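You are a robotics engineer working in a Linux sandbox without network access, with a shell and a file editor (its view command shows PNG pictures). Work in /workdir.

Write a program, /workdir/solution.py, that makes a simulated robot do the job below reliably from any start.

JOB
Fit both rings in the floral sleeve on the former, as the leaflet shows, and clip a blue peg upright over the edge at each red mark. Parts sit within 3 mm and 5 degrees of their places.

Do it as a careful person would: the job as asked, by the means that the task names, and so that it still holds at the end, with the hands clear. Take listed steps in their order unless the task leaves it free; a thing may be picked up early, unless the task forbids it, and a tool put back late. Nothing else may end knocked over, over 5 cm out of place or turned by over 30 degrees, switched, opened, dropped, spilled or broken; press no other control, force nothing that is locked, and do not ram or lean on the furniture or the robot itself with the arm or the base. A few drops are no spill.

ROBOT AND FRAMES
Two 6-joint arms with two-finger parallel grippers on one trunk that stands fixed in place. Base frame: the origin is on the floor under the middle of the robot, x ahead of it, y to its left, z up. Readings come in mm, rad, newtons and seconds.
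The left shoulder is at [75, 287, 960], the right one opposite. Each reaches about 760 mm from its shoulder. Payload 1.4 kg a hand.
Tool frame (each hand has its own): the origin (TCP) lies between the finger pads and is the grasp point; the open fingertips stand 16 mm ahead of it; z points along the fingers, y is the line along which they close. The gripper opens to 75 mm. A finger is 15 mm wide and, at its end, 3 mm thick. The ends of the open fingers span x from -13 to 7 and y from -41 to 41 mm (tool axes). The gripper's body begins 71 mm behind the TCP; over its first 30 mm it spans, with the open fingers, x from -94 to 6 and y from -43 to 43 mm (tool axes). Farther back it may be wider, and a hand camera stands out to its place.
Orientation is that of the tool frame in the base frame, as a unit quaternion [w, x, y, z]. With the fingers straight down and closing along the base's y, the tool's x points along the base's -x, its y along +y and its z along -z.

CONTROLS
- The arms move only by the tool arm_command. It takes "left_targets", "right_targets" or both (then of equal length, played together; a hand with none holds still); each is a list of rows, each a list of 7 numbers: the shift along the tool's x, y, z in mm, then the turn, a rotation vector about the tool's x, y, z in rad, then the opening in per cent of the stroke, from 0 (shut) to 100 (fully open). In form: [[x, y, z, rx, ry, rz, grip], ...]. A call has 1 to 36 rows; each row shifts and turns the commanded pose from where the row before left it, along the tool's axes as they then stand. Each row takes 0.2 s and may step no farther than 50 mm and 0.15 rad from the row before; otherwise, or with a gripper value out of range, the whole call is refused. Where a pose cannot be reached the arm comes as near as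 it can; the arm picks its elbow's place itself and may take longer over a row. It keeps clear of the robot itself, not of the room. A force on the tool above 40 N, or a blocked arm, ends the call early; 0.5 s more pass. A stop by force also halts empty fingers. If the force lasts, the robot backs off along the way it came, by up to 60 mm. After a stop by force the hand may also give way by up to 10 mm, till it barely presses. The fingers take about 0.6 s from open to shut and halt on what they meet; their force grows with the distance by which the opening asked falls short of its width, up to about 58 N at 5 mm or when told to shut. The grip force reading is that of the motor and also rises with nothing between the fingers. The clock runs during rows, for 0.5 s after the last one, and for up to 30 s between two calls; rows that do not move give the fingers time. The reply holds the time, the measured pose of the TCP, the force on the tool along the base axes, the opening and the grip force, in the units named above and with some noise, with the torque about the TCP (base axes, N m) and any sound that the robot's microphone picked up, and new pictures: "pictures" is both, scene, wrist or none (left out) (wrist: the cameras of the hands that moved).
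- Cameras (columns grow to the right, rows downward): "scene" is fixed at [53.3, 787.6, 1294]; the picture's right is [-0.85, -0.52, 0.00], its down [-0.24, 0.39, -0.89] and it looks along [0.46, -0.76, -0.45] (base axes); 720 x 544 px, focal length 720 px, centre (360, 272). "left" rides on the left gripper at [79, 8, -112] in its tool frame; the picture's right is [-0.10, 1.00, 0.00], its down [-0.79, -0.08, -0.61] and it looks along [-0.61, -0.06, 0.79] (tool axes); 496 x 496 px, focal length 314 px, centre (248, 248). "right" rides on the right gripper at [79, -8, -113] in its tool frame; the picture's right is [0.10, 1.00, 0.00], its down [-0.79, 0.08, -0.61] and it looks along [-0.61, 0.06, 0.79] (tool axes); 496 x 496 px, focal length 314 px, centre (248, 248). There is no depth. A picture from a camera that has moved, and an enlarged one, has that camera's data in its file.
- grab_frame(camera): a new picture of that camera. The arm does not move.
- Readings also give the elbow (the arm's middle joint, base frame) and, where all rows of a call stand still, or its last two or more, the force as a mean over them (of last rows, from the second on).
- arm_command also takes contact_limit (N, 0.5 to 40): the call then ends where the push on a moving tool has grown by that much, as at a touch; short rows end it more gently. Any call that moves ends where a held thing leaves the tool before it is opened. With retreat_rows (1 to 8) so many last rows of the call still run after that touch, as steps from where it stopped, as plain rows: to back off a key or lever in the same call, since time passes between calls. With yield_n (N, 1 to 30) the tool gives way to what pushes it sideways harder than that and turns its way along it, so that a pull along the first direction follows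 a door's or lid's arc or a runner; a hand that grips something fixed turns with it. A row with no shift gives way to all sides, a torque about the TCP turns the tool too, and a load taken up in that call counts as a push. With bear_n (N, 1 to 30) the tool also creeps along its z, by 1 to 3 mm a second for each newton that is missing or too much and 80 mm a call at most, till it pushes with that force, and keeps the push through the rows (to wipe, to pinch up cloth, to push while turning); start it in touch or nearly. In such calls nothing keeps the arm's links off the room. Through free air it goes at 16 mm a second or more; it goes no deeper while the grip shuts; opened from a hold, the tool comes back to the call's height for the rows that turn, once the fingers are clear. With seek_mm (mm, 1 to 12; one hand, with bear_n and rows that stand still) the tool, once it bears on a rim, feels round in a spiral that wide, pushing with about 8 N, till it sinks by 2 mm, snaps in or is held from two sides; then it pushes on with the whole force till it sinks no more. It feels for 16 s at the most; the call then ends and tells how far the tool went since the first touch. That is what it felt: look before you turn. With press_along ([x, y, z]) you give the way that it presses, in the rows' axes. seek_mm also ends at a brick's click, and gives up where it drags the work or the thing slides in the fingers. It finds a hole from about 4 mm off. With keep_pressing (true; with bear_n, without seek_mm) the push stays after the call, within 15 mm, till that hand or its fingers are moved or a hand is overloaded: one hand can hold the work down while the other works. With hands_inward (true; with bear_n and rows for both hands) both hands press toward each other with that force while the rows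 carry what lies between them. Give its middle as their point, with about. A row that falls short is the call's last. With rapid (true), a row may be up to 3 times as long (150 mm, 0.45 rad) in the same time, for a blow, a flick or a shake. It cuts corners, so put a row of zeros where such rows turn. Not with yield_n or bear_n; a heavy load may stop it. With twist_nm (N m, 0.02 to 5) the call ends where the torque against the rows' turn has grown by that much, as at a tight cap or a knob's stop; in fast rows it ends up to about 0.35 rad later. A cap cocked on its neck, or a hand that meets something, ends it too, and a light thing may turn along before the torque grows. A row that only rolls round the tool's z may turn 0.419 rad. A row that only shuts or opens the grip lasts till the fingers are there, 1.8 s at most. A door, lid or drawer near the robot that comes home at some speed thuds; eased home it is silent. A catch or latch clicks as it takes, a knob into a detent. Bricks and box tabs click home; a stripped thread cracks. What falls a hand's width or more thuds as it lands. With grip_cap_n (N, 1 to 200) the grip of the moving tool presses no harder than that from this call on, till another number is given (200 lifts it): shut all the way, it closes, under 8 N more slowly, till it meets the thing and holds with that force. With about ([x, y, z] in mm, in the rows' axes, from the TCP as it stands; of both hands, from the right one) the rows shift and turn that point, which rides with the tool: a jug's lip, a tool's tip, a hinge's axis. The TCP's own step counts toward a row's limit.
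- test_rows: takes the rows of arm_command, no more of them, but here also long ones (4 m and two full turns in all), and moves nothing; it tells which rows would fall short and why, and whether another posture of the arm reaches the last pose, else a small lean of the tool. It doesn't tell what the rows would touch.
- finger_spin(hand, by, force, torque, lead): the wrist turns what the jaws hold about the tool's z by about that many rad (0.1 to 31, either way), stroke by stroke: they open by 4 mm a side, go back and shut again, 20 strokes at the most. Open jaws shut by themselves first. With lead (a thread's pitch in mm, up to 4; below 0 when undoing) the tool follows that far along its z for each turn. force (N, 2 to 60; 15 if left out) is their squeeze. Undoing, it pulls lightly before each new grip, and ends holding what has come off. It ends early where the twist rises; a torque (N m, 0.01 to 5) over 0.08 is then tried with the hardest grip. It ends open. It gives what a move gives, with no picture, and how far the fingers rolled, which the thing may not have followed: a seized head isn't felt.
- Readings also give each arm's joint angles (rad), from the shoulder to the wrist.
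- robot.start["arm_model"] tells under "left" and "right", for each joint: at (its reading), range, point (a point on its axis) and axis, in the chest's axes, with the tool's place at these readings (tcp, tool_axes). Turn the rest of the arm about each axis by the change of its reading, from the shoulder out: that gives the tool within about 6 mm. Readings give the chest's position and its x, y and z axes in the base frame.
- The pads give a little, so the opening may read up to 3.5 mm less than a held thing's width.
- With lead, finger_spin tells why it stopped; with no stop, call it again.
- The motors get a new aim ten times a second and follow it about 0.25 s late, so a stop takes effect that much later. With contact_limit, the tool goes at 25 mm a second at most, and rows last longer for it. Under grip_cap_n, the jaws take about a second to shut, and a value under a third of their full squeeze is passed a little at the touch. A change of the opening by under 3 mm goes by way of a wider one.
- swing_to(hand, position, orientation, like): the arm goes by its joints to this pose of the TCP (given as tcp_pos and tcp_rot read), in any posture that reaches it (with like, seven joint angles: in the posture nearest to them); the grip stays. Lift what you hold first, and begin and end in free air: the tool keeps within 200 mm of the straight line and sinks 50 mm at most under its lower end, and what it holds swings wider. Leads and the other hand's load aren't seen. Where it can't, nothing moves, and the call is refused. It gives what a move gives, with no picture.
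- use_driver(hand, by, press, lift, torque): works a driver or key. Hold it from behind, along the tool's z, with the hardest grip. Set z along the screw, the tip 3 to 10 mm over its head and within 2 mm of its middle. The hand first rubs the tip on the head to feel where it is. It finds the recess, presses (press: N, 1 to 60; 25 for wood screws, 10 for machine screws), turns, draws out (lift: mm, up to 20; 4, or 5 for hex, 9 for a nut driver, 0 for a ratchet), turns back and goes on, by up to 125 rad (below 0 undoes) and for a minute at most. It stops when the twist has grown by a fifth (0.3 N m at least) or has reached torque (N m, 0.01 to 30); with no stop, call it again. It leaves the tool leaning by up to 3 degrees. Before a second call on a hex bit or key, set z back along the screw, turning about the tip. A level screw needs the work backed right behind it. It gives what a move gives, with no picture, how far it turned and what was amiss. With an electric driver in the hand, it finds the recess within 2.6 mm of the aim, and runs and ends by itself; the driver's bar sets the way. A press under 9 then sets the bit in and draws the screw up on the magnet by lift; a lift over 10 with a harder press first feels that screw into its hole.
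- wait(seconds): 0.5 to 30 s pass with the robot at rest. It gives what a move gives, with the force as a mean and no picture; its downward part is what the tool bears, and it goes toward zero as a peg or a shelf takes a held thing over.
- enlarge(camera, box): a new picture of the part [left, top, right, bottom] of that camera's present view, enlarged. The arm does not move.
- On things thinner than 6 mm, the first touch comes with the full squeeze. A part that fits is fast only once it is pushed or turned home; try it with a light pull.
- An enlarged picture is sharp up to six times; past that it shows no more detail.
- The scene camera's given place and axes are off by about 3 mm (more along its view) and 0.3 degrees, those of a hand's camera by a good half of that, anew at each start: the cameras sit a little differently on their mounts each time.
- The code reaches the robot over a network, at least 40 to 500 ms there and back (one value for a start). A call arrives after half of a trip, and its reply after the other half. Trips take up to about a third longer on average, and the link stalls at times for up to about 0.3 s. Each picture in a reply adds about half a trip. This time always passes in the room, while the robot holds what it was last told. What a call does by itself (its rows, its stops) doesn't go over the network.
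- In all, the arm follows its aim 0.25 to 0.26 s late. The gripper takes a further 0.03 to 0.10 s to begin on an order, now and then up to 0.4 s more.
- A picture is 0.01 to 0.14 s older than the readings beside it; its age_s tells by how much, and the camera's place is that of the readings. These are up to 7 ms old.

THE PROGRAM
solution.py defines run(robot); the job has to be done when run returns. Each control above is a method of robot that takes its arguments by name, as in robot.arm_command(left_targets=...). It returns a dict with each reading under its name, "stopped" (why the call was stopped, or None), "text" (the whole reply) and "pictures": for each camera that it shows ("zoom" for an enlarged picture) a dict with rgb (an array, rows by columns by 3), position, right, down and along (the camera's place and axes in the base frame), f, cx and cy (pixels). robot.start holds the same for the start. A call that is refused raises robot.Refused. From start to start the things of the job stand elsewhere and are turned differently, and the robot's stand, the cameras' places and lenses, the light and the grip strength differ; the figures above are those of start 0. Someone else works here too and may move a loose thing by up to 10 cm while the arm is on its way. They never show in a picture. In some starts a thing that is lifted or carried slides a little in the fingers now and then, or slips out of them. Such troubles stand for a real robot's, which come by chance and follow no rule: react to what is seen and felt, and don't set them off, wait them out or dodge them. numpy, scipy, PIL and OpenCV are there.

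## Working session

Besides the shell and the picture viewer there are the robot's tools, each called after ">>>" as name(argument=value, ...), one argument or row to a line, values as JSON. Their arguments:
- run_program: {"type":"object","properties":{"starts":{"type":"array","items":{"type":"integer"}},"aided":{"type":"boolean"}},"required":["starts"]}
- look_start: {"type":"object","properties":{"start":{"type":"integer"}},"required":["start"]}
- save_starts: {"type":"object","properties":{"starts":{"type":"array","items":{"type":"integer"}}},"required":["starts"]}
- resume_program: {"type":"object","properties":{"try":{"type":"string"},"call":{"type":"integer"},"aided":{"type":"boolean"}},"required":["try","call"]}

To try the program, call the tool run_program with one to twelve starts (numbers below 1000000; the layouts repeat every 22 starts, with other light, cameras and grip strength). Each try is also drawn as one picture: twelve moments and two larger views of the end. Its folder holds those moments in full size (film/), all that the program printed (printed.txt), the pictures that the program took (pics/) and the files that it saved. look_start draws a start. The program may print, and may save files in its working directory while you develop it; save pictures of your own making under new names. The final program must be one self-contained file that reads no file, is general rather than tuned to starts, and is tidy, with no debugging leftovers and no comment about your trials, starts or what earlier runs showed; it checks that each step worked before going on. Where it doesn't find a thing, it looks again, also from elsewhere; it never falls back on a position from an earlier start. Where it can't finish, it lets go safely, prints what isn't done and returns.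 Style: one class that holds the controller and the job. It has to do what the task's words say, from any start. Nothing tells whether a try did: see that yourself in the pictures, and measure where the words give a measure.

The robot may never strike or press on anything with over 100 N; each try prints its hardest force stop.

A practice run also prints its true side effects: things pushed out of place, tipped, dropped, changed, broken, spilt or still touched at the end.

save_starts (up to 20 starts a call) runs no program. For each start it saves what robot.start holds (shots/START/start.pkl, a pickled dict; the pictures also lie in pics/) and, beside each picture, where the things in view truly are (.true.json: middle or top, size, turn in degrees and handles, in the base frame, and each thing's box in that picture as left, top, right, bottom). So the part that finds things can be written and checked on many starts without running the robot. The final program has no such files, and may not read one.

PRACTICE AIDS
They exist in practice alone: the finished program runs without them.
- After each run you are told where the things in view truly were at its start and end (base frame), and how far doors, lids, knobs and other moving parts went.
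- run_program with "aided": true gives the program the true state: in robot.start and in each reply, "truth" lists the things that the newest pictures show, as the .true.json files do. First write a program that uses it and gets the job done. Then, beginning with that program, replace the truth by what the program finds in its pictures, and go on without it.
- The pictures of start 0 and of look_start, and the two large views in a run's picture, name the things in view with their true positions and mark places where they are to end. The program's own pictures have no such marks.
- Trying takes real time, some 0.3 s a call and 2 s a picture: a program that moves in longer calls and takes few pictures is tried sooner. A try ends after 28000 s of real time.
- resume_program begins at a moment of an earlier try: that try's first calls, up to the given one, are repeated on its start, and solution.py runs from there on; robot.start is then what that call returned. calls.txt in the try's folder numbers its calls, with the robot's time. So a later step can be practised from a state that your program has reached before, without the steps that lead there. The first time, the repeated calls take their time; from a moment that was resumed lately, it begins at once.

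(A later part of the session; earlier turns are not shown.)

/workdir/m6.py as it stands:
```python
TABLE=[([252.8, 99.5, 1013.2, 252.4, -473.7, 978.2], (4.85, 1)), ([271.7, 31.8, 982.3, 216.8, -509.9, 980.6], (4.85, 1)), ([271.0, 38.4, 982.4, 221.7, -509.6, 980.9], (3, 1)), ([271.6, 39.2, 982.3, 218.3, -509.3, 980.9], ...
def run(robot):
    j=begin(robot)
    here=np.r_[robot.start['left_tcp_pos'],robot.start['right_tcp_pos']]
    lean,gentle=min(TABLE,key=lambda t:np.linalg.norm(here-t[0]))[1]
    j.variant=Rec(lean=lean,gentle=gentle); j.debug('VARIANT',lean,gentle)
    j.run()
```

```bash
cd /workdir && wc -l vis.py arm.py kit.py core.py job.py pegs.py dev.py build.py m2.py m6.py && cat kit.py
```

```text
  500 vis.py
   66 arm.py
  131 kit.py
  403 core.py
  335 job.py
  332 pegs.py
   79 dev.py
   10 build.py
    9 m2.py
    7 m6.py
 1872 total
from arm import *
from itertools import product

# ---------------------------------------------------------------- the kit
# The board's frame lies on its top face, in the middle of the former's nest. Lengths are in mm.

RING = 71.5                      # radius of both rings, to the middle of the wire
SLEEVE, SLEEVE_HEIGHT = 75.0, 110.0
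LEDGE, STEP_TOP, POST_TOP = 22.0, 30.0, 135.2
RIM = LEDGE + SLEEVE_HEIGHT
HUB, HUB_TOP = 20.0, 12.5
MARKS = (20 + 40 * np.arange(9)) * DEG
PLAIN_REST, SLEEVE_REST, SPOKED_REST = np.array([[-105, 345, 15.5], [0, 190, 0], [-5, -240, 15.5]])
PEG_SLOTS = [np.array([-175.2, -136.0 - 31 * k, 57.0]) for k in range(9)]
PEG_JAW, PEG_HANDLE = 40.0, 33.0               # from the pivot to either end
PEG_ON_RAIL, PEG_CLIPPED, PEG_OPEN = np.array([9.7, 11, 14.7]) * DEG    # angles between its halves
PEG_RISE = 25.0                                # from the clipped edge up to the pivot
RAIL_END = -400.0                              # the last place for a peg along the rail
POST_WIDTH = 17.5
SEAT = 130.4                                   # height of the spoked ring's wire in the notches
HOME = {'plain': LEDGE + 1.5, 'sleeve': LEDGE, 'spoked': SEAT}    # heights at which the parts lie on the former
CORNER = np.array([6.5, 0, 16.0])              # the lowest point of leaning fingers, in the tool's frame


def board_solids():
    solids = [block([-55, 0, -6], [320, 860, 12], pitch=10), block([-177.3, -260, 16], [4.2, 300, 32], pitch=8)]
    solids += [block([94, 0, 3], [10, 39.6, 6], pose(yaw=k * np.pi / 2)) for k in range(4)]
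    for side in (-1, 1):
        solids += [block([x, y + 35 * side, 6.8], [159.6, 7.8, 13.6], pitch=6) for x, y, _ in (PLAIN_REST, SPOKED_REST)]
        solids.append(block([-177.8, -260 + 154 * side, 20], [19.6, 7.6, 40], pitch=3))
    return solids


def former_solids():
    solids = [drum(0, LEDGE - 1.2, 87.9), drum(LEDGE, STEP_TOP, 69, 66.2)]
    for k in range(3):
        place = pose(yaw=k * 120 * DEG)
        solids.append(block([42, 0, 76.5], [9.4, POST_WIDTH, 93], place))
        for side in (-1, 1):
            horn = [(0, 123), (0, 128), (7.1, POST_TOP), (8.75, POST_TOP), (8.75, 123)]
            solids.append(hull(apply(place, [[x, side * y, z] for y, z in horn for x in (37.3, 46.7)]), pitch=3))
    return solids


def ring_solids(spoked):
    """A ring about the middle of its wire; the spoked one has a hub and red marks."""
    angles = np.arange(0, 360, 2.5) * DEG
    if not spoked:
        return [wire(RING * spoke(angles), spoke(angles + np.pi / 2))]
    angles = angles[np.abs(wrap(angles - MARKS[0], 40 * DEG)) > 5.5 * DEG]
    solids = [wire(RING * spoke(angles), spoke(angles + np.pi / 2)), drum(-1.5, HUB_TOP, HUB, pitch=3)]
    for side in (-1, 1):
        solids.append(paint(RING * spoke(MARKS + side * 4.3 * DEG), side * spoke(MARKS + np.pi / 2)))
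    radii = np.arange(23, 69, 3.0)[:, None]
    solids += [wire(radii * way, 0 * radii + way) for way in spoke(np.arange(3) * 120 * DEG)]
    return solids


def sleeve_solids():
    """The sleeve about the middle of its lower edge."""
    return [drum(0, SLEEVE_HEIGHT, SLEEVE - 0.2, hollow=True, pitch=3)]


def peg_solids(gape):
    """A peg about its pivot: z up along the line between its halves, x across them."""
    half = [(0.2, 5 - PEG_JAW), (3.1, 0.4 - PEG_JAW), (4.7, 0.4 - PEG_JAW), (6, 3 - PEG_JAW), (6, PEG_HANDLE),
            (4.2, PEG_HANDLE), (0.2, 0)]
    corners = np.array([[x, y, z] for x, z in half for y in (-4.5, 4.5)]) @ turn(Y * -gape / 2).T
    return [hull(corners * [side, 1, 1], BLUE, 4.0, creases=False, least=3) for side in (-1, 1)]


def racked_peg(slot):
    return pose(PEG_SLOTS[slot], turn(Y * PEG_ON_RAIL / 2))


def hand_body(width, mount):
    """The fingers, the gripper, the wrist and the camera on its stalk as solids, in the tool's frame."""
    stalk = np.array([[-44, 0, -123], apply(mount, -12.5 * Z)])[:, None] + list(product((0,), (-6, 6), (-6, 6)))
    solids = [block((-44, 0, -86), (100, 86, 30), pitch=10), block((-44, 0, -170), (76, 76, 140), pitch=15),
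              block(-12.5 * Z, (25, 25, 25), mount, pitch=8), hull(stalk.reshape(-1, 3), pitch=15)]
    tip = list(product((6.5, -10), (0, 4), (16,)))
    neck = list(product((6.5, -31), (0, 8), (-10,)))
    root = list(product((12, -66), (0, 22), (-58,))) + list(product((6,), (0, 22), (-71,)))
    for side in (-1, 1):
        for part in (tip + neck, neck + root):
            solids.append(hull((np.array(part) + Y * width / 2) * [1, side, 1], pitch=10))
    return solids


def hand_solids(width):
    """What a hand hides from a camera, in the tool's frame."""
    solids = [block([-42, 0, -82], [106, 130, 62], drawn=False), block([-44, 0, -200], [70, 70, 180], drawn=False)]
    tip = [(4.5, -1, 16.5), (-9, -1, 16.5), (4.5, 5.5, 16.5), (-9, 5.5, 16.5)]
    neck = [(6.5, -1, -10), (-31, -1, -10), (6.5, 8.5, -10), (-31, 8.5, -10)]
    root = [(13, -1, -58), (-66, -1, -58), (13, 23, -58), (-66, 23, -58)]
    for side in (-1, 1):
        for part in (tip + neck, neck + root):
            solids.append(hull([[x, side * (width / 2 + y), z] for x, y, z in part], drawn=False))
    return solids


def finger_contours(width):
    """The fingers' outline as their own camera sees it, in the tool's frame."""
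    pieces = [((-9.8, 0.6, 13.4), (-22.8, 0.85, -1.6), -Y), ((-22.8, 0.85, -1.6), (-45, 1.65, -31.8), -Y),
              ((3.2, 5.1, 13.4), (5.2, 7.1, -7.6), Y), ((6.2, 7.7, -13.6), (10.2, 17, -46.6), Y),
              ((3.2, -0.2, 14.9), (-8.8, 0.4, 14.9), Z - Y)]
    return [contour((a + Y * width / 2) * mirror, (b + Y * width / 2) * mirror, out * mirror, DARK)
            for a, b, out in pieces for mirror in ([1, 1, 1], [1, -1, 1])]


def pinch(point, heading, tilt):
    """The tool's pose with the fingers' lowest corner at the point."""
    return pose(point, tool_axes(heading, tilt)) @ pose(-CORNER)


def rim_pinch(radius, height, depth, heading, tilt):
    """A pinch across a round edge, that deep, with the edge's middle to the left of the fingers."""
    ahead = depth * (1 / np.tan(max(84 * DEG - tilt, 0.2)) - 1 / np.tan(max(tilt, 0.5))) / 2
    point = radius * spoke(heading - np.pi / 2) + ahead * spoke(heading) + Z * (height - depth)
    return pinch(point, heading, tilt)


def peg_pinch(heading, tilt):
    """A pinch on a peg's handles, so high that the fingers pass over the next peg on the rail."""
    return pinch(Z * np.clip(34.5 - 26.5 / np.tan(tilt), 19, 23), heading, tilt)


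def post_pinch(angle, tilt):
    """A pinch on the sides of the post at that bearing, with the fingers clear of the spoked ring."""
    radius = 31 + 13 * np.cos(tilt)
    return pinch(radius * spoke(angle) + Z * (RIM - min(14, (68 - radius) / np.tan(tilt) - 5.5)), angle + np.pi, tilt)
```

```bash
cd /workdir && cat core.py
```

```text
from kit import *

HANDS = ('left', 'right')
STROKE = 75.0
FRICTION = np.array([3.4, 17, 8, 9.5, 5, 5.3]) * 1e-3    # how far each joint trails its command, rad
SOFT_STEP = np.array([2, 1.5, 6, 9, 2.5, 2]) * 1e-3      # a joint trails less in steps smaller than this, rad
PLAY = np.array([4, 1, 1, 1, 2, 2]) * 1e-3               # half the play between motor and link, rad
LOST = np.array([2.6, 0, 0, 0, 0, 0]) * 1e-3             # how much of that a link is first taken to lag by, rad
BOARD_HEIGHT = 750.0                                     # a first guess at a table top; the pictures correct it
NAMES = {'plain': 'plain ring', 'sleeve': 'sleeve', 'spoked': 'spoked ring', 'post': 'post'}


class Trouble(Exception):
    """A step did not work."""


def other(hand):
    return HANDS[hand == 'left']


def found(item, share=0.7, count=25):
    return item.seen >= count and item.share >= share


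class Job:
    def __init__(self, robot):
        self.robot = robot
        self.readings = dict(robot.start)
        self.board = np.eye(4)
        self.world = {}
        self.racked, self.clipped, self.fitted = set(range(9)), {}, set()
        self.turning = 0                       # a turn of the former that has not been measured yet
        self.arms = {}
        for hand in HANDS:
            chain = calibrate_chain(make_chain(robot.start, hand))
            self.arms[hand] = Rec(chain=chain, q=chain.at, aim=chain.at, sag=np.zeros(6),
                                  play=np.zeros(6), travel=np.zeros(6), grip=100.0,
                                  sightings=[], bodies={}, held=None, load=None, lens=make_view(robot.start['pictures'][hand]))
        self.note(robot.start)
        for arm in self.arms.values():
            arm.mount = inv(forward(arm.chain, arm.q)[0]) @ arm.lens.pose

    # ------------------------------------------------------------ readings and their errors

    def note(self, reply):
        """Takes in a reply; the joint readings are sharpened with the tool's finer position."""
        self.readings.update(reply)
        for hand, arm in self.arms.items():
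            q = np.array(self.readings[hand + '_joint angles'])[JOINTS]
            w, x, y, z = self.readings[hand + '_tcp_rot']
            read = pose(self.readings[hand + '_tcp_pos'], Rotation.from_quat([x, y, z, w]).as_matrix())
            tool, jacobian = forward(arm.chain, q)
            weight = 1 / spread(0.12, 0.05)
            a = jacobian * weight[:, None]
            q = q + np.linalg.solve(a.T @ a + np.eye(6) / 0.5e-3 ** 2, a.T @ (offset(read, tool) * weight))
            change = q - arm.q
            arm.play = np.clip(arm.play + change / PLAY, -1, 1)
            arm.travel = arm.travel + np.where(np.abs(change) > 0.8e-3, np.abs(change), 0)
            arm.q = q
        return reply

    def width(self, hand):
        return self.readings[hand + '_grip_width']

    def posture(self, hand, q, play=None):
        """The tool's pose as read (board frame), and the terms in which the reading's error is modelled."""
        arm = self.arms[hand]
        play = arm.play if play is None else play
        tool, jacobian = forward(arm.chain, q - LOST * play)
        base = carry(tool[:3, 3] - arm.chain.points[0])
        own = np.kron(np.eye(2), tool[:3, :3])
        load = (carry(tool[:3, :3] @ [-44, 0, -120]) @ jacobian)[2] / 500
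        terms = np.c_[jacobian * 2.5 * DEG, base * spread(15, 2), own * spread(3, 1), jacobian * load * DEG,
                      jacobian * (q - arm.chain.at) * 0.7 * DEG, jacobian * (PLAY - LOST) * play]
        to_board = np.kron(np.eye(2), self.board[:3, :3].T)
        return Rec(q=q, pose=inv(self.board) @ tool, terms=to_board @ terms, jacobian=to_board @ jacobian,
                   travel=arm.travel + np.abs(q - arm.q))

    @staticmethod
    def stacked(postures):
        return Rec(**{key: np.array([vars(p)[key] for p in postures]) for key in ('q', 'terms', 'jacobian', 'travel')})

    @staticmethod
    def kinship(a, b):
        """Covariance of the reading errors between two stacks of postures."""
        near = np.exp(-0.5 * ((a.q[:, None] - b.q) ** 2).sum(2) / 0.6 ** 2)
        recent = np.exp(-np.abs(a.travel[:, None] - b.travel) / 0.02) * (0.3 * PLAY) ** 2
        out = (a.jacobian[:, None] * recent[:, :, None]) @ b.jacobian.transpose(0, 2, 1)
        out = (out + near[:, :, None, None] * doubt(1.5, 0.3)).transpose(0, 2, 1, 3).reshape(6 * len(a.q), -1)
        return out + a.terms.reshape(len(out), -1) @ b.terms.reshape(6 * len(b.q), -1).T

    def learn(self, hand, tool, point, unsure):
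        """Adds a sighting of where the tool truly is, with the covariance that it has about that point."""
        arm = self.arms[hand]
        here = self.posture(hand, arm.q)
        lever = carry(tool[:3, 3] - point)
        here.error, here.doubt = offset(tool, here.pose), lever @ unsure @ lever.T + doubt(0.1, 0.03)
        if len(arm.sightings) >= 40:
            qs = np.array([s.q for s in arm.sightings] + [arm.q])
            gaps = np.linalg.norm(qs[:, None] - qs, axis=2) + np.tril(np.full((len(qs),) * 2, 99.0))
            del arm.sightings[gaps.min(1)[:-4].argmin()]
        arm.sightings.append(here)
        arm.stack = self.stacked(arm.sightings)
        arm.precision = np.linalg.inv(self.kinship(arm.stack, arm.stack) + block_diag(*[s.doubt for s in arm.sightings]))
        arm.weights = arm.precision @ np.concatenate([s.error for s in arm.sightings])

    def truly(self, hand, here):
        arm = self.arms[hand]
        return nudge(here.pose, self.kinship(self.stacked([here]), arm.stack) @ arm.weights) if arm.sightings else here.pose

    def tool(self, hand):
        """The tool's true pose in the board's frame."""
        return self.truly(hand, self.posture(hand, self.arms[hand].q))

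    def tool_doubt(self, hand, point):
        """The covariance of the tool's pose, about that point."""
        arm = self.arms[hand]
        here = self.posture(hand, arm.q)
        unsure = self.kinship(self.stacked([here]), self.stacked([here]))
        if arm.sightings:
            link = self.kinship(self.stacked([here]), arm.stack)
            unsure = unsure - link @ arm.precision @ link.T
        lever = carry(point - self.truly(hand, here)[:3, 3])
        return lever @ unsure @ lever.T

    def solve(self, hand, goal, rounds=2):
        """Joint readings at which the tool truly stands at the goal, with the reach and joint room to spare."""
        chain = self.arms[hand].chain
        read = goal
        for _ in range(rounds):
            here = self.posture(hand, inverse(chain, self.board @ read)[0], np.zeros(6))
            read = goal @ inv(self.truly(hand, here)) @ here.pose
        return inverse(chain, self.board @ read)

    # ------------------------------------------------------------ planning

    def shoulder(self, hand):
        return apply(inv(self.board), self.arms[hand].chain.points[0])

    def reach(self, hand, *goals):
        """The reach that the arm has to spare at the hardest of the goals; a near joint limit counts too."""
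        return min(min(spare, 200 * room) for _, spare, room in (self.solve(hand, goal, 1) for goal in goals))

    def best_tilt(self, hand, goals, low, high):
        """The tilt (from low to high degrees) that suits the goals which a function of it gives, with its cost."""
        options = []
        for tilt in np.arange(low, high + 0.1, 2.0):
            spare = self.reach(hand, *goals(tilt * DEG))
            cost = tilt + 2 * max(tilt - 62, 0) + 2 * max(26 - spare, 0) + 1000 * (spare < 6)
            options.append(Rec(tilt=tilt * DEG, cost=cost))
            if spare > 26:
                break
        return min(options, key=lambda option: option.cost)

    def lifted(self, hand, goal, height):
        """The goal raised by that height; drawn in and turned to point away from the shoulder if the arm needs it."""
        back = unit((self.shoulder(hand) - goal[:3, 3]) * [1, 1, 0])
        swing = np.clip(wrap(bearing(-back) + np.pi / 2 - bearing(goal[:3, 1])), *np.array([-0.4, 0.4]) * height * DEG)
        options = []
        for ease in np.linspace(0, 1, 9):
            option = pose(goal[:3, 3] + height * (Z + ease * back), turn(Z * ease * swing) @ goal[:3, :3])
            options.append((self.reach(hand, option), option))
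            if options[-1][0] > 10:
                break
        return max(options, key=lambda option: option[0])[1]

    def leaned(self, hand, goal, pivot):
        """The goal, with the fingers tipped up about the pivot no more than the arm's reach asks for."""
        for extra in np.arange(0, 20, 1.0) * DEG:
            result = about(pivot, -goal[:3, 1] * extra) @ goal
            if self.reach(hand, result) > 7:
                return result
        raise Trouble('a place is out of reach')

    def clearance(self, hand, tool, width, *touched):
        """How near the hand and its load come there to the table and to what they are not meant to touch."""
        arm, width = self.arms[hand], round(width)
        if width not in arm.bodies:
            arm.bodies[width] = thing(hand_body(width, arm.mount), np.eye(4))
        riding = [moved(item, tool @ item.pose) for item in (arm.bodies[width], arm.load) if item]
        return min([apply(a.pose, a.cloud)[:, 2].min() + 12 for a in riding]
                   + [gap(a, b) for a in riding for name, b in self.world.items() if name not in touched])

    def vantage(self, hand, target, aside=0.0, distance=330.0, dip=40 * DEG):
        """A pose from which the hand's camera sees the target below its fingers, as near to that as the arm allows."""
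        for ease, stretch in product(np.linspace(0, 1, 11), (80, -100)):
            heading, slope = bearing(target - self.shoulder(hand)) + aside * (1 - ease / 2), dip * (1 - ease / 2)
            axes = tool_axes(heading, 70 * DEG - slope)
            eye = target + (distance + stretch * ease) * (np.sin(slope) * Z - np.cos(slope) * spoke(heading))
            goal = pose(eye - axes @ self.arms[hand].mount[:3, 3], axes)
            if self.reach(hand, goal) > 20:
                return goal
        raise Trouble('there is no place to look from')

    # ------------------------------------------------------------ moving

    def play(self, hand, aims, **options):
        """Commands these joint angles in turn, with a row or more for each."""
        arm = self.arms[hand]
        aims, last, rows = list(aims), forward(arm.chain, arm.aim)[0], []
        while aims:
            here = forward(arm.chain, aims[0])[0]
            step = inv(last) @ here
            row = np.r_[step[:3, 3], rotvec(step[:3, :3]), arm.grip]
            if np.linalg.norm(row[:3]) > 49 or np.linalg.norm(row[3:6]) > 0.148:
                aims.insert(0, (arm.aim + aims[0]) / 2)
            else:
                rows.append(row.tolist())
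                last, arm.aim = here, aims.pop(0)
        for first in range(0, len(rows), 36):
            reply = self.note(self.robot.arm_command(**{hand + '_targets': rows[first:first + 36]}, **options))
            self.debug_send(hand, len(rows))
            if reply['stopped']:
                self.debug('STOP', reply['text'])
                self.swing(hand, arm.q)
                raise Trouble(f'the {hand} arm was stopped: {reply["stopped"]}')

    def swing(self, hand, q):
        """Goes to these joint angles by swing_to, which also fixes what the arm is commanded to."""
        arm = self.arms[hand]
        goal = forward(arm.chain, q)[0]
        x, y, z, w = Rotation.from_matrix(goal[:3, :3]).as_quat()
        self.note(self.robot.swing_to(hand=hand, position=goal[:3, 3].tolist(), orientation=[w, x, y, z],
                                      like=np.insert(q, 2, 0.0).tolist()))
        arm.aim = q

    def follow(self, hand, way_points, pace):
        """Runs through joint way points, leading each joint by its friction; pace is mm a row."""
        arm = self.arms[hand]
        self.debug_go(hand, way_points)
        last, steps = arm.q, []
        for q in way_points:
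            count = int(np.linalg.norm((forward(arm.chain, q)[1] @ (q - last))[:3]) / pace * 0.9) + 1
            steps += list(np.linspace(last, q, count + 1)[1:])
            last = q
        lead = arm.sag + FRICTION * np.tanh(np.diff([arm.q] + steps, axis=0) / SOFT_STEP)
        self.play(hand, np.clip(steps + lead, *arm.chain.limits.T))

    def straight(self, hand, last, *goals):
        """Joint way points along straight lines from a pose through the goals."""
        way_points = []
        for goal in goals:
            step = offset(goal, last)
            count = int(max(np.linalg.norm(step[:3]) / 42, np.linalg.norm(step[3:]) / 0.125)) + 1
            way_points += [self.solve(hand, nudge(last, step * (k + 1) / count))[0] for k in range(count)]
            last = goal
        return way_points

    def go(self, hand, *goals, pace=42.0):
        """Moves along straight lines through the goals."""
        self.follow(hand, self.straight(hand, self.tool(hand), *goals), pace)

    def travel(self, hand, goal):
        """Goes up, across and down to the goal, so high that the hand and its load clear everything."""
        start, width = self.tool(hand), self.arms[hand].grip * STROKE / 100
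        for height in np.arange(min(start[2, 3], goal[2, 3]), 460, 20):
            up, down = (self.lifted(hand, end, max(height - end[2, 3], 0)) for end in (start, goal))
            step = offset(down, up)
            count = int(np.linalg.norm(step[:3]) / 30 + np.linalg.norm(step[3:]) / 0.3) + 2
            across = np.linspace(self.solve(hand, up)[0], self.solve(hand, down)[0], count)
            if all(self.clearance(hand, self.truly(hand, self.posture(hand, q)), width) > 15 for q in across):
                way_points = self.straight(hand, start, up) + list(across[1:]) + self.straight(hand, down, goal)
                return self.follow(hand, way_points, 45.0)
        raise Trouble('there is no free way')

    def rise(self, hand, height, pace=12.0):
        """Moves straight up or down with the three joints that work in the arm's upright plane."""
        arm = self.arms[hand]
        tool = self.tool(hand)
        heights = np.linspace(0, height, int(abs(height) / pace) + 2)
        qs = np.array([self.solve(hand, raised(tool, h))[0] for h in heights])
        self.follow(hand, arm.q + (qs[1:] - qs[0]) * [0, 1, 1, 1, 0, 0], pace)

    def settle(self, hand, goal, within, point=(0, 0, 0), axes=np.eye(3), tries=5):
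        """Brings a point of the tool to its goal by small moves; within is a spread along the axes.

        The shoulder's lift is the roughest joint, so it is left still where the others can do the work.
        """
        arm = self.arms[hand]
        scale = np.kron(np.eye(2), axes.T) / within[:, None]

        def error_after(change):
            tool = self.truly(hand, self.posture(hand, arm.q + change, np.clip(arm.play + change / PLAY, -1, 1)))
            return scale @ offset(goal @ pose(point), tool @ pose(point))

        for attempt in range(tries + 1):
            change = np.zeros(6)
            error = error_after(change)
            if np.abs(error).max() < 1 or attempt == tries:
                self.debug_settled(hand, attempt, error * within)
                return
            rates = scale @ carry(self.tool(hand)[:3, :3] @ point) @ self.posture(hand, arm.q).jacobian
            options = []
            for lift in (0, 1):
                a = rates * [1, lift, 1, 1, 1, 1]
                gain = np.linalg.solve(a.T @ a + np.eye(6) / 0.1 ** 2, a.T)
                options.append((((error - a @ gain @ error) ** 2).sum() + 0.3 * ((a[:, 1] * 3e-3) ** 2).sum(), gain))
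            gain = min(options, key=lambda option: option[0])[1]
            for _ in range(6):
                change = change + 0.8 * gain @ error_after(change)
            aim = arm.q + change
            self.follow(hand, [aim], pace=8.0)
            arm.sag = np.clip(arm.sag + 0.3 * np.clip(aim - arm.q, -0.01, 0.01), -0.02, 0.02)
            self.debug_settle(hand, error, change, change + arm.q - aim)

    def set_grip(self, hand, width, **options):
        arm = self.arms[hand]
        arm.grip = 100 * width / STROKE
        self.play(hand, [arm.aim], **options)

    # ------------------------------------------------------------ looking

    def snap(self, hand, point=None, size=None):
        """A new picture of that hand's camera; with a point, enlarged to show that size around it."""
        if point is None:
            return make_view(self.note(self.robot.grab_frame(camera=hand))['pictures'][hand])
        arm = self.arms[hand]
        camera = self.tool(hand) @ arm.mount
        half = np.clip(arm.lens.f * size / 2 / apply(inv(camera), point)[2], arm.lens.size.min() / 12, arm.lens.size.min() / 2)
        middle = np.clip(project(arm.lens, camera, point), half, arm.lens.size - half)
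        box = [int(n) for n in np.r_[middle - half, middle + half]]
        return make_view(self.note(self.robot.enlarge(camera=hand, box=box))['pictures']['zoom'])

    def camera(self, hand):
        """That hand's camera as expected, with what rides in front of it."""
        arm = self.arms[hand]
        place = self.tool(hand) @ arm.mount
        screens = [thing(hand_solids(self.width(hand)), np.eye(4))] + [arm.load] * (arm.held is not None)
        return Rec(pose=place, doubt=self.tool_doubt(hand, place[:3, 3]) + doubt(0.5, 0.15),
                   screens=[reframed(s, inv(arm.mount)) for s in screens])

    def carried(self, hand):
        """What that hand holds, in the board's frame."""
        return reframed(self.arms[hand].load, self.tool(hand))

    def match(self, hand, view, camera, things):
        """Fits the named things to a picture; the other things only hide."""
        screens = [item for name, item in self.world.items() if name not in things]
        screens.append(thing(hand_solids(self.width(other(hand)) + 2), self.tool(other(hand))))
        if self.arms[other(hand)].held is not None and 'load' not in things:
            screens.append(self.carried(other(hand)))
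        result = fit(view, camera, list(things.values()), screens)
        result.things = dict(zip(things, result.things))
        return result

    def look(self, hand, point=None, size=None, view=None):
        """Takes a picture and learns from it where the hands, the things and what is held truly are."""
        arm = self.arms[hand]
        view = view or self.snap(hand, point, size)
        things = {name: moved(item, item.pose, item.doubt + item.slack) for name, item in self.world.items()}
        result = self.match(hand, view, self.camera(hand), things)
        self.debug_look(hand, view, result)
        result.view, result.good = view, result.score > 0.42
        if result.good:
            self.learn(hand, result.camera.pose @ inv(arm.mount), result.camera.pose[:3, 3], result.camera.doubt)
        for name, item in result.things.items():
            if result.good and found(item, 0.55):
                self.world[name] = item
            else:
                self.world[name].seen, self.world[name].share = item.seen, item.share * result.good
        result.camera.doubt = np.zeros((6, 6))
        result.camera.screens = result.camera.screens[:1]
        for holder in HANDS:
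            if self.arms[holder].held is not None and (result.good or holder == hand):
                self.track(holder, hand, result)
        return result

    def track(self, holder, hand, result):
        """Finds what a hand holds in a picture, and shares out the news between the hand's pose and its hold."""
        arm = self.arms[holder]
        load = self.carried(holder)
        if holder == hand:
            camera, stray = moved(result.camera, self.tool(hand) @ arm.mount), 0
        else:
            camera, stray = result.camera, self.tool_doubt(holder, load.pose[:3, 3]) + doubt(0.2, 0.1)
        lever = carry(load.pose[:3, 3] - apply(self.tool(holder), CORNER))
        best = None
        for slid in (load.slack, lever @ doubt(3.5, 6) @ lever.T):
            outcome = self.match(hand, result.view, camera, {'load': moved(load, load.pose, load.doubt + slid + stray)})
            if best is None or outcome.score > best.score + 0.08:
                best, hold = outcome, load.doubt + slid
                self.debug_slid(slid is not load.slack)
            if found(best.things['load'], 0.88):
                break
        self.debug_look(hand, result.view, best, load)
        seen = best.things['load']
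        if found(seen, 0.55):
            if holder != hand:
                self.learn(holder, seen.pose @ inv(arm.load.pose), seen.pose[:3, 3], seen.doubt + hold)
                gain = hold @ np.linalg.inv(hold + stray)
                seen.doubt = hold - gain @ (hold + stray - seen.doubt) @ gain.T
            arm.load = reframed(seen, inv(self.tool(holder)))
        arm.load.seen, arm.load.share = seen.seen, seen.share

    def calibrate_camera(self, hand, view):
        """Finds where the camera sits on its mount from the open fingers in its picture."""
        arm = self.arms[hand]
        camera = Rec(pose=arm.mount, doubt=doubt(2.5, 0), screens=[])
        result = fit(view, camera, [thing(finger_contours(self.width(hand)), np.eye(4))])
        self.debug('mount', hand, result.camera.pose[:3, 3], arm.mount[:3, 3], result.score)
        if found(result.things[0]):
            arm.mount = result.camera.pose
        return found(result.things[0])
```

```bash
cd /workdir && cat job.py
```

```text
    # ------------------------------------------------------------ finding things

    def furnish(self):
        """The kit as it is laid out on its board."""
        flat = doubt([0.3, 0.3, 0], [0, 0, 0.2])
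        self.world = {'board': thing(board_solids(), np.eye(4)),
                      'former': thing(former_solids(), np.eye(4), doubt([0.5, 0.5, 0], [0, 0, 1]), flat),
                      'plain': thing(ring_solids(False), pose(PLAIN_REST), doubt([1, 1, 0], 0), flat),
                      'spoked': thing(ring_solids(True), pose(SPOKED_REST), doubt([1, 1, 0], [0, 0, 1]), flat)}
        self.world.update({slot: thing(peg_solids(PEG_ON_RAIL), racked_peg(slot)) for slot in range(9)})

    def board_from(self, hand, view):
        """Looks for the board in a picture, beginning at its row of blue pegs."""
        arm = self.arms[hand]
        eye = forward(arm.chain, arm.q)[0] @ arm.mount
        rack = np.mean(PEG_SLOTS, 0)
        for pixels in blue_patches(view):
            points = cast(view, eye, pixels, BOARD_HEIGHT + rack[2])
            along = np.linalg.eigh(np.cov(points[:, :2].T))[1][:, 1]
            ends = np.percentile(points[:, :2] @ along, [1, 99])
            if not 150 < ends[1] - ends[0] < 450:
                continue
            middle = points.mean(0) + np.r_[along, 0] * (ends.mean() - points.mean(0)[:2] @ along)
            facing = wrap(bearing(along) + np.pi / 2, np.pi)
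            for yaw in facing + np.array([0, -7, 7, 180]) * DEG:
                place = inv(pose(middle, yaw=yaw) @ pose(-rack)) @ eye
                lever = carry(place[:3, 3] - rack)
                camera = Rec(pose=place, doubt=lever @ doubt(12, 3) @ lever.T, screens=self.camera(hand).screens)
                result = fit(view, camera, list(self.world.values()))
                self.debug_look(hand, view, result)
                if found(result.things[0], 0.72, 200) and found(result.things[1], 0.8, 150):
                    yaw = yaw_of(eye @ inv(result.camera.pose))
                    self.board = pose(eye[:3, 3], yaw=yaw) @ pose(-result.camera.pose[:3, 3])
                    self.learn(hand, result.camera.pose @ inv(arm.mount), result.camera.pose[:3, 3], result.camera.doubt)
                    return True
        return False

    def register(self, hand):
        """Ties the second arm's readings to the board; its first picture may lie far from where it is expected."""
        arm = self.arms[hand]
        for aside, distance in ((0, 480), (-15, 420), (15, 520)):
            self.go(hand, self.vantage(hand, np.array([-40, 0, 40.0]), aside * DEG, distance))
            view, camera = self.snap(hand), self.camera(hand)
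            for pan, nod in sorted(product((0, -6, 6), (0, -6, 6)), key=np.linalg.norm):
                seed = moved(camera, camera.pose @ pose(axes=turn(np.array([nod, pan, 0]) * DEG)))
                result = self.match(hand, view, seed, self.world)
                self.debug_look(hand, view, result)
                if found(result.things['board'], 0.72, 150) and found(result.things['former'], 0.8, 120):
                    self.learn(hand, result.camera.pose @ inv(arm.mount), result.camera.pose[:3, 3], result.camera.doubt)
                    return view
        raise Trouble(f'the {hand} camera does not find the board')

    def survey(self):
        """Finds the board, and ties both arms to it."""
        def scan(hand, y, heading):
            place = pose([330, y, BOARD_HEIGHT + 280], tool_axes(heading * DEG, 15 * DEG))
            self.swing(hand, inverse(self.arms[hand].chain, place)[0])
            return self.snap(hand)

        self.furnish()
        for arm in self.arms.values():
            arm.sightings.clear()
        calibrated = self.calibrate_camera('left', scan('left', 330, 0))
        for y, heading in ((-300, 10), (-340, 25), (-380, -5), (-200, 25), (-200, -15)):
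            view = scan('right', y, heading)
            self.calibrate_camera('right', view)
            if self.board_from('right', view):
                break
        else:
            raise Trouble('the board is not found')
        view = self.register('left')
        if not calibrated:
            self.calibrate_camera('left', view)
        self.world['sleeve'] = thing(sleeve_solids(), pose(SLEEVE_REST), doubt([3, 3, 0], 0), doubt([0.3, 0.3, 0], 0))

    def sweep(self, hand, name, sight, radius):
        """Searches a picture for a thing that is not where it was: on the former, and on the board within that radius."""
        item = self.world[name]
        grid = np.array(list(product(np.arange(-radius, radius + 1, 45.0), repeat=2)))
        height, unsure = (0, doubt([18, 18, 0], 0)) if name == 'sleeve' else (9, doubt([18, 18, 6], [4, 4, 0]))
        places = [(Z * HOME[name], doubt(4, [4, 4, 0]))]
        for x, y in grid[np.argsort(np.linalg.norm(grid, axis=1))]:
            place = item.pose[:3, 3] * [1, 1, 0] + [x, y, height]
            if np.hypot(x, y) < radius + 15 and np.hypot(*place[:2]) > 90:
                places.append((place, unsure))
        best = None
        for place, unsure in places:
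            for yaw in np.array([0, 40, 80] if name == 'spoked' else [0]) * DEG:
                seed = moved(item, pose(place, yaw=yaw_of(item.pose) + yaw), unsure + doubt(0, [0, 0, 10 * (name == 'spoked')]))
                trial = self.match(hand, sight.view, sight.camera, {name: seed})
                if found(trial.things[name], 0.7, 100) and (best is None or trial.score > best.score):
                    best = trial
            if best and best.things[name].share > 0.93:
                break
        if best:
            self.debug_look(hand, sight.view, best)
            self.debug('FOUND', name, best.things[name].pose[:3, 3], lean_of(best.things[name].pose) / DEG)
            self.world[name] = best.things[name]
        return best is not None

    def locate(self, hand, name):
        """Looks at a loose thing, and for it if it has been moved."""
        for aside, distance, radius in ((0, 400, 135), (20, 470, 180), (-20, 520, 270)):
            target = self.world[name].pose[:3, 3] * [1, 1, 0] + Z * 40
            self.travel(hand, self.vantage(hand, target, aside * DEG, distance, 45 * DEG))
            sight = self.look(hand)
            if sight.good and (found(self.world[name], 0.8, 100) or self.sweep(hand, name, sight, radius)):
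                return
        raise Trouble(f'the {NAMES[name]} is not found')

    # ------------------------------------------------------------ picking up and setting down

    def descend(self, hand, goal, within, axes):
        """Comes straight down to just over the goal, and eases the finger tips onto it."""
        self.rise(hand, goal[2, 3] - self.tool(hand)[2, 3] + 2, pace=6)
        self.settle(hand, goal, within, CORNER, axes)

    def grip(self, hand, name, low, high):
        """Shuts the fingers, and checks that they have met something of that width."""
        self.set_grip(hand, 0, grip_cap_n=200)
        self.debug('grip', self.width(hand), self.readings[hand + '_finger_force'])
        if not low < self.width(hand) < high:
            raise Trouble(f'the fingers missed the {NAMES.get(name, "peg")}')

    def hold(self, hand, name, load, slack, shift, turn_deg):
        """Records what the hand now holds (given in the tool's frame), and where it came from."""
        arm = self.arms[hand]
        del self.world[name]
        arm.held, arm.load, load.slack = name, load, slack
        arm.origin, arm.held_width = self.tool(hand), self.width(hand)
        self.unsure_hold(hand, shift, turn_deg)

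    def unsure_hold(self, hand, shift, turn_deg):
        """Allows for the held thing having slid or turned between the finger tips."""
        load = self.arms[hand].load
        lever = carry(load.pose[:3, 3] - CORNER)
        load.doubt = lever @ doubt(shift, turn_deg) @ lever.T

    def take(self, hand, name, grasp, opening, widths):
        """Comes down on a thing from above, looks whether all is still in its place, and shuts the fingers on it."""
        self.arms[hand].grip = 100 * opening / STROKE
        before = self.world[name].pose
        self.travel(hand, raised(grasp, 55))
        for height in (22, 0):
            self.look(hand)
            item = self.world[name]
            if not found(item, 0.62) or np.linalg.norm(item.pose[:3, 3] - before[:3, 3]) > 8:
                raise Trouble(f'the {NAMES[name]} has moved')
            if 'sleeve' in self.world and self.world['sleeve'].seen > 60 and not found(self.world['sleeve'], 0.4):
                raise Trouble('the sleeve has moved')
            goal = pose(item.pose[:3, 3] - before[:3, 3]) @ grasp
            if height:
                self.go(hand, raised(goal, height), pace=20)
        axes = tool_axes(bearing(goal[:3, 1]) - np.pi / 2, 0)
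        self.settle(hand, raised(goal, 18), spread([2, 1.5, 6], 2), CORNER, axes)
        self.descend(hand, goal, spread([2, 1.5, 1.2], 1.5), axes)
        self.grip(hand, name, *widths)
        tool = self.tool(hand)
        sideways = ((apply(tool, CORNER) - apply(goal, CORNER)) @ tool[:3, 1]) * tool[:3, 1]
        self.hold(hand, name, reframed(moved(item, pose(sideways) @ item.pose), inv(tool)), doubt(0.3, 0.3), 1.0, 3.0)

    def let_go(self, hand, opening, **options):
        arm = self.arms[hand]
        self.world[arm.held], arm.held, arm.load = self.carried(hand), None, None
        self.set_grip(hand, opening, **options)

    def watch(self, hand, point, size, own=True):
        """Looks at what the hand holds with its own camera and with the other hand's."""
        sightings = []
        for eye in [hand] * own + [other(hand)]:
            self.look(eye, *((None, None) if eye == hand else (point, size)))
            sightings.append(found(self.arms[hand].load, 0.55))
        if not any(sightings):
            raise Trouble(f'the {NAMES.get(self.arms[hand].held, "peg")} is not seen in the fingers')

    def carrying_tilt(self, hand, radius, height, depth):
        """The least tilt of a pinch on a round edge that can be brought to that height on the former, and its heading."""
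        headings = bearing(-self.shoulder(hand)) - np.array([35, 30, 25, 20]) * DEG
        for tilt in np.arange(30, 80, 2) * DEG:
            for heading in headings:
                if self.reach(hand, rim_pinch(radius, height, depth, heading, tilt)) > 22:
                    return tilt, heading
        return 80 * DEG, headings[0]

    def rim_grasp(self, hand, name, radius, height, depth, tilts):
        """A pinch on a round thing's edge that is within reach and clear of its neighbours."""
        place = self.world[name].pose
        toward = bearing(place[:3, 3] - self.shoulder(hand)) - yaw_of(place)
        best = None
        for tilt in np.arange(min(tilts), tilts[1] + 1e-3, 3 * DEG):
            for aside in np.array([-12, -24, 0, -36, 12, -48, -60, -72]) * DEG:
                grasp = place @ rim_pinch(radius, height, depth, toward + aside, tilt)
                sunk = max(-apply(grasp, CORNER)[2], 0)
                grasp = raised(grasp, sunk)
                if self.reach(hand, grasp, raised(grasp, 55)) > 9:
                    room = min(self.clearance(hand, raised(grasp, 2 * (sunk > 0)), 22, name), 6)
                    if best is None or room > best[0] + 0.5:
                        best = room, grasp
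            if best and best[0] >= 6:
                break
        if best is None or best[0] < 0.5:
            raise Trouble(f'the {NAMES[name]} cannot be reached')
        self.debug('plan', name, np.array(tilts) / DEG, best[0], np.arccos(-best[1][2, 2]) / DEG)
        return best[1]

    def line_up(self, hand, stage, within, point, size):
        """Watches the held ring or sleeve and corrects the hand, till it stands at the pose that stage gives."""
        arm = self.arms[hand]
        for attempt in range(7):
            self.watch(hand, point, size, own=attempt % 3 == 0)
            error = offset(stage() @ arm.load.pose, self.carried(hand).pose)
            self.debug('lower', error[:3], error[3:] / DEG)
            if (np.abs(error) < within * (1 + attempt / 8)).all():
                return
            self.settle(hand, stage(), 0.75 * within, arm.load.pose[:3, 3])
        raise Trouble(f'the {NAMES[arm.held]} does not line up')

    def lower_round(self, hand, heading, height):
        """Carries the held ring or sleeve over the former's posts and down round them to that height."""
        arm = self.arms[hand]

        def stage(z=height):
            load, middle = self.carried(hand).pose, self.world['former'].pose[:3, 3] + Z * z
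            tool = pose(middle, turn(np.cross(load[:3, 2], Z)) @ load[:3, :3]) @ inv(arm.load.pose)
            return self.leaned(hand, about(middle, Z * wrap(heading + np.pi / 2 - bearing(tool[:3, 1]))) @ tool, middle)

        above = POST_TOP + 35
        start = self.carried(hand).pose[:3, 3]
        self.rise(hand, 25)
        self.go(hand, self.leaned(hand, raised(self.tool(hand), above - start[2] - 25), start + Z * above), stage(above))
        self.unsure_hold(hand, 1.5, 5)
        self.watch(hand, Z * 150, 420)
        self.go(hand, stage(above - 15), stage(100), stage(height + 12), pace=25)
        self.line_up(hand, stage, spread([1.0, 1.0, 2], [0.9, 0.9, 5]), Z * 60, 260)

    # ------------------------------------------------------------ the rings and the sleeve

    def in_place(self, name, shift=2.6, lean=2.5):
        """Whether the last look found that part at its place on the former."""
        item = self.world[name]
        error = item.pose[:3, 3] + item.pose[:3, 2] * SLEEVE_HEIGHT / 2 * (name == 'sleeve')
        error = error - self.world['former'].pose[:3, 3] - Z * (HOME[name] + SLEEVE_HEIGHT / 2 * (name == 'sleeve'))
        self.debug('placed', name, error, lean_of(item.pose) / DEG, item.seen, item.share)
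        return found(item, 0.55) and np.linalg.norm(error) < shift and lean_of(item.pose) < lean * DEG

    def confirm(self, hand, name, point, size):
        """Looks whether a part that was let go has come to its place."""
        for _ in range(2):
            self.look(hand, point, size)
            if self.in_place(name):
                return self.fitted.add(name)
        raise Trouble(f'the {NAMES[name]} is not in its place')

    def fit_plain_ring(self):
        """Drops the plain ring round the former's step."""
        hand = 'left'
        tilt, heading = self.carrying_tilt(hand, RING, STEP_TOP + 7, 5)
        self.travel('right', self.vantage('right', Z * 80, 28 * DEG, 420))
        self.look('right')
        if self.arms[hand].held is None:
            self.locate(hand, 'sleeve')
            self.locate(hand, 'plain')
            if self.in_place('plain'):
                return self.fitted.add('plain')
            self.take(hand, 'plain', self.rim_grasp(hand, 'plain', RING, 0, 5, (tilt, 58 * DEG)), 22, (0.8, 4))
        self.lower_round(hand, heading, STEP_TOP + 7.5)
        self.let_go(hand, 9)
        self.world['plain'] = moved(self.world['plain'], raised(self.world['former'].pose, HOME['plain'] + 1),
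                                    doubt([1, 1, 2], [1.5, 1.5, 0]))
        self.go(hand, self.leaned(hand, raised(self.tool(hand), 140), self.tool(hand)[:3, 3] + Z * 140), pace=30)
        self.confirm('right', 'plain', Z * 30, 220)

    def fit_sleeve(self):
        """Stands the sleeve on the former's ledge, round the plain ring."""
        hand = 'left'
        tilt, heading = self.carrying_tilt(hand, SLEEVE, RIM + 10, 8)
        if self.arms[hand].held is None:
            self.locate(hand, 'sleeve')
            if self.in_place('sleeve'):
                return self.fitted.add('sleeve')
            grasp = self.rim_grasp(hand, 'sleeve', SLEEVE - 0.3, SLEEVE_HEIGHT, 8, (tilt, 72 * DEG))
            self.take(hand, 'sleeve', grasp, 16, (-1, 3))
        self.lower_round(hand, heading, LEDGE + 9)
        self.rise(hand, LEDGE - 3 - self.carried(hand).pose[2, 3], pace=4)
        self.watch(hand, Z * 70, 260, own=False)
        self.let_go(hand, 12)
        self.world['sleeve'].doubt = doubt(1, [1, 1, 0])
        self.world['sleeve'].slack = doubt([0.4, 0.4, 0.2], [0.1, 0.1, 0])
        self.rise(hand, 25)
        self.confirm('right', 'sleeve', Z * 70, 260)

    def hub_grasp(self, hand, seat):
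        """A pinch on the spoked ring's hub with which it can be brought to its seat."""
        rest, facing = self.world['spoked'].pose, bearing(-self.shoulder(hand)) - yaw_of(seat)
        for tilt, aside in product(range(25, 63), (-5, 0, -10, -15)):
            hold = pinch(Z * 3.0, facing + aside * DEG, tilt * DEG)
            if self.reach(hand, rest @ hold, raised(seat @ hold, 10)) > 9 and self.clearance(hand, rest @ hold, 54, 'spoked') > 1:
                self.debug('hold', tilt, self.clearance(hand, rest @ hold, 54, 'spoked'))
                return rest @ hold
        raise Trouble('the spoked ring cannot be brought to the former')

    def fit_spoked_ring(self):
        """Lays the spoked ring in the sleeve's top, hub up, with its spokes in the posts' notches."""
        hand = 'right'
        arm = self.arms[hand]

        def seat(ring, z=0):
            former = self.world['former'].pose
            middle = (former[:3, 3] + apply(self.world['sleeve'].pose, Z * SLEEVE_HEIGHT)) / 2
            return pose([*middle[:2], SEAT + z], yaw=yaw_of(ring.pose) + wrap(yaw_of(former) - yaw_of(ring.pose), 120 * DEG))

        def stage(z=12):
            place = seat(self.carried(hand), z)
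            return self.leaned(hand, place @ inv(arm.load.pose), place[:3, 3])

        self.world.pop('plain', None)
        self.travel('left', self.vantage('left', Z * RIM, -8 * DEG, 400, 36 * DEG))
        self.look('left')
        if arm.held is None:
            self.locate(hand, 'spoked')
            self.take(hand, 'spoked', self.hub_grasp(hand, seat(self.world['spoked'])), 54, (35, 42))
        self.rise(hand, 25)
        self.go(hand, raised(self.tool(hand), max(SEAT + 50 - self.carried(hand).pose[2, 3], 0)), stage(45), stage(24))
        self.unsure_hold(hand, 1.5, 3)
        self.line_up(hand, stage, spread([0.9, 0.9, 3], 1.1), Z * RIM, 220)
        self.rise(hand, SEAT - 4 - self.carried(hand).pose[2, 3], pace=4)
        self.watch(hand, Z * RIM, 220, own=False)
        self.let_go(hand, 52)
        self.world['spoked'].doubt = doubt(1, 1)
        self.world['sleeve'].doubt = doubt([1, 1, 0.5], [0.5, 0.5, 0])
        self.rise(hand, 30)
        self.confirm('left', 'spoked', Z * RIM, 220)
        ring = self.world['spoked']
        ring.pose = ring.pose @ pose(yaw=120 * DEG * round((yaw_of(self.world['former'].pose) - yaw_of(ring.pose)) / (120 * DEG)))
```

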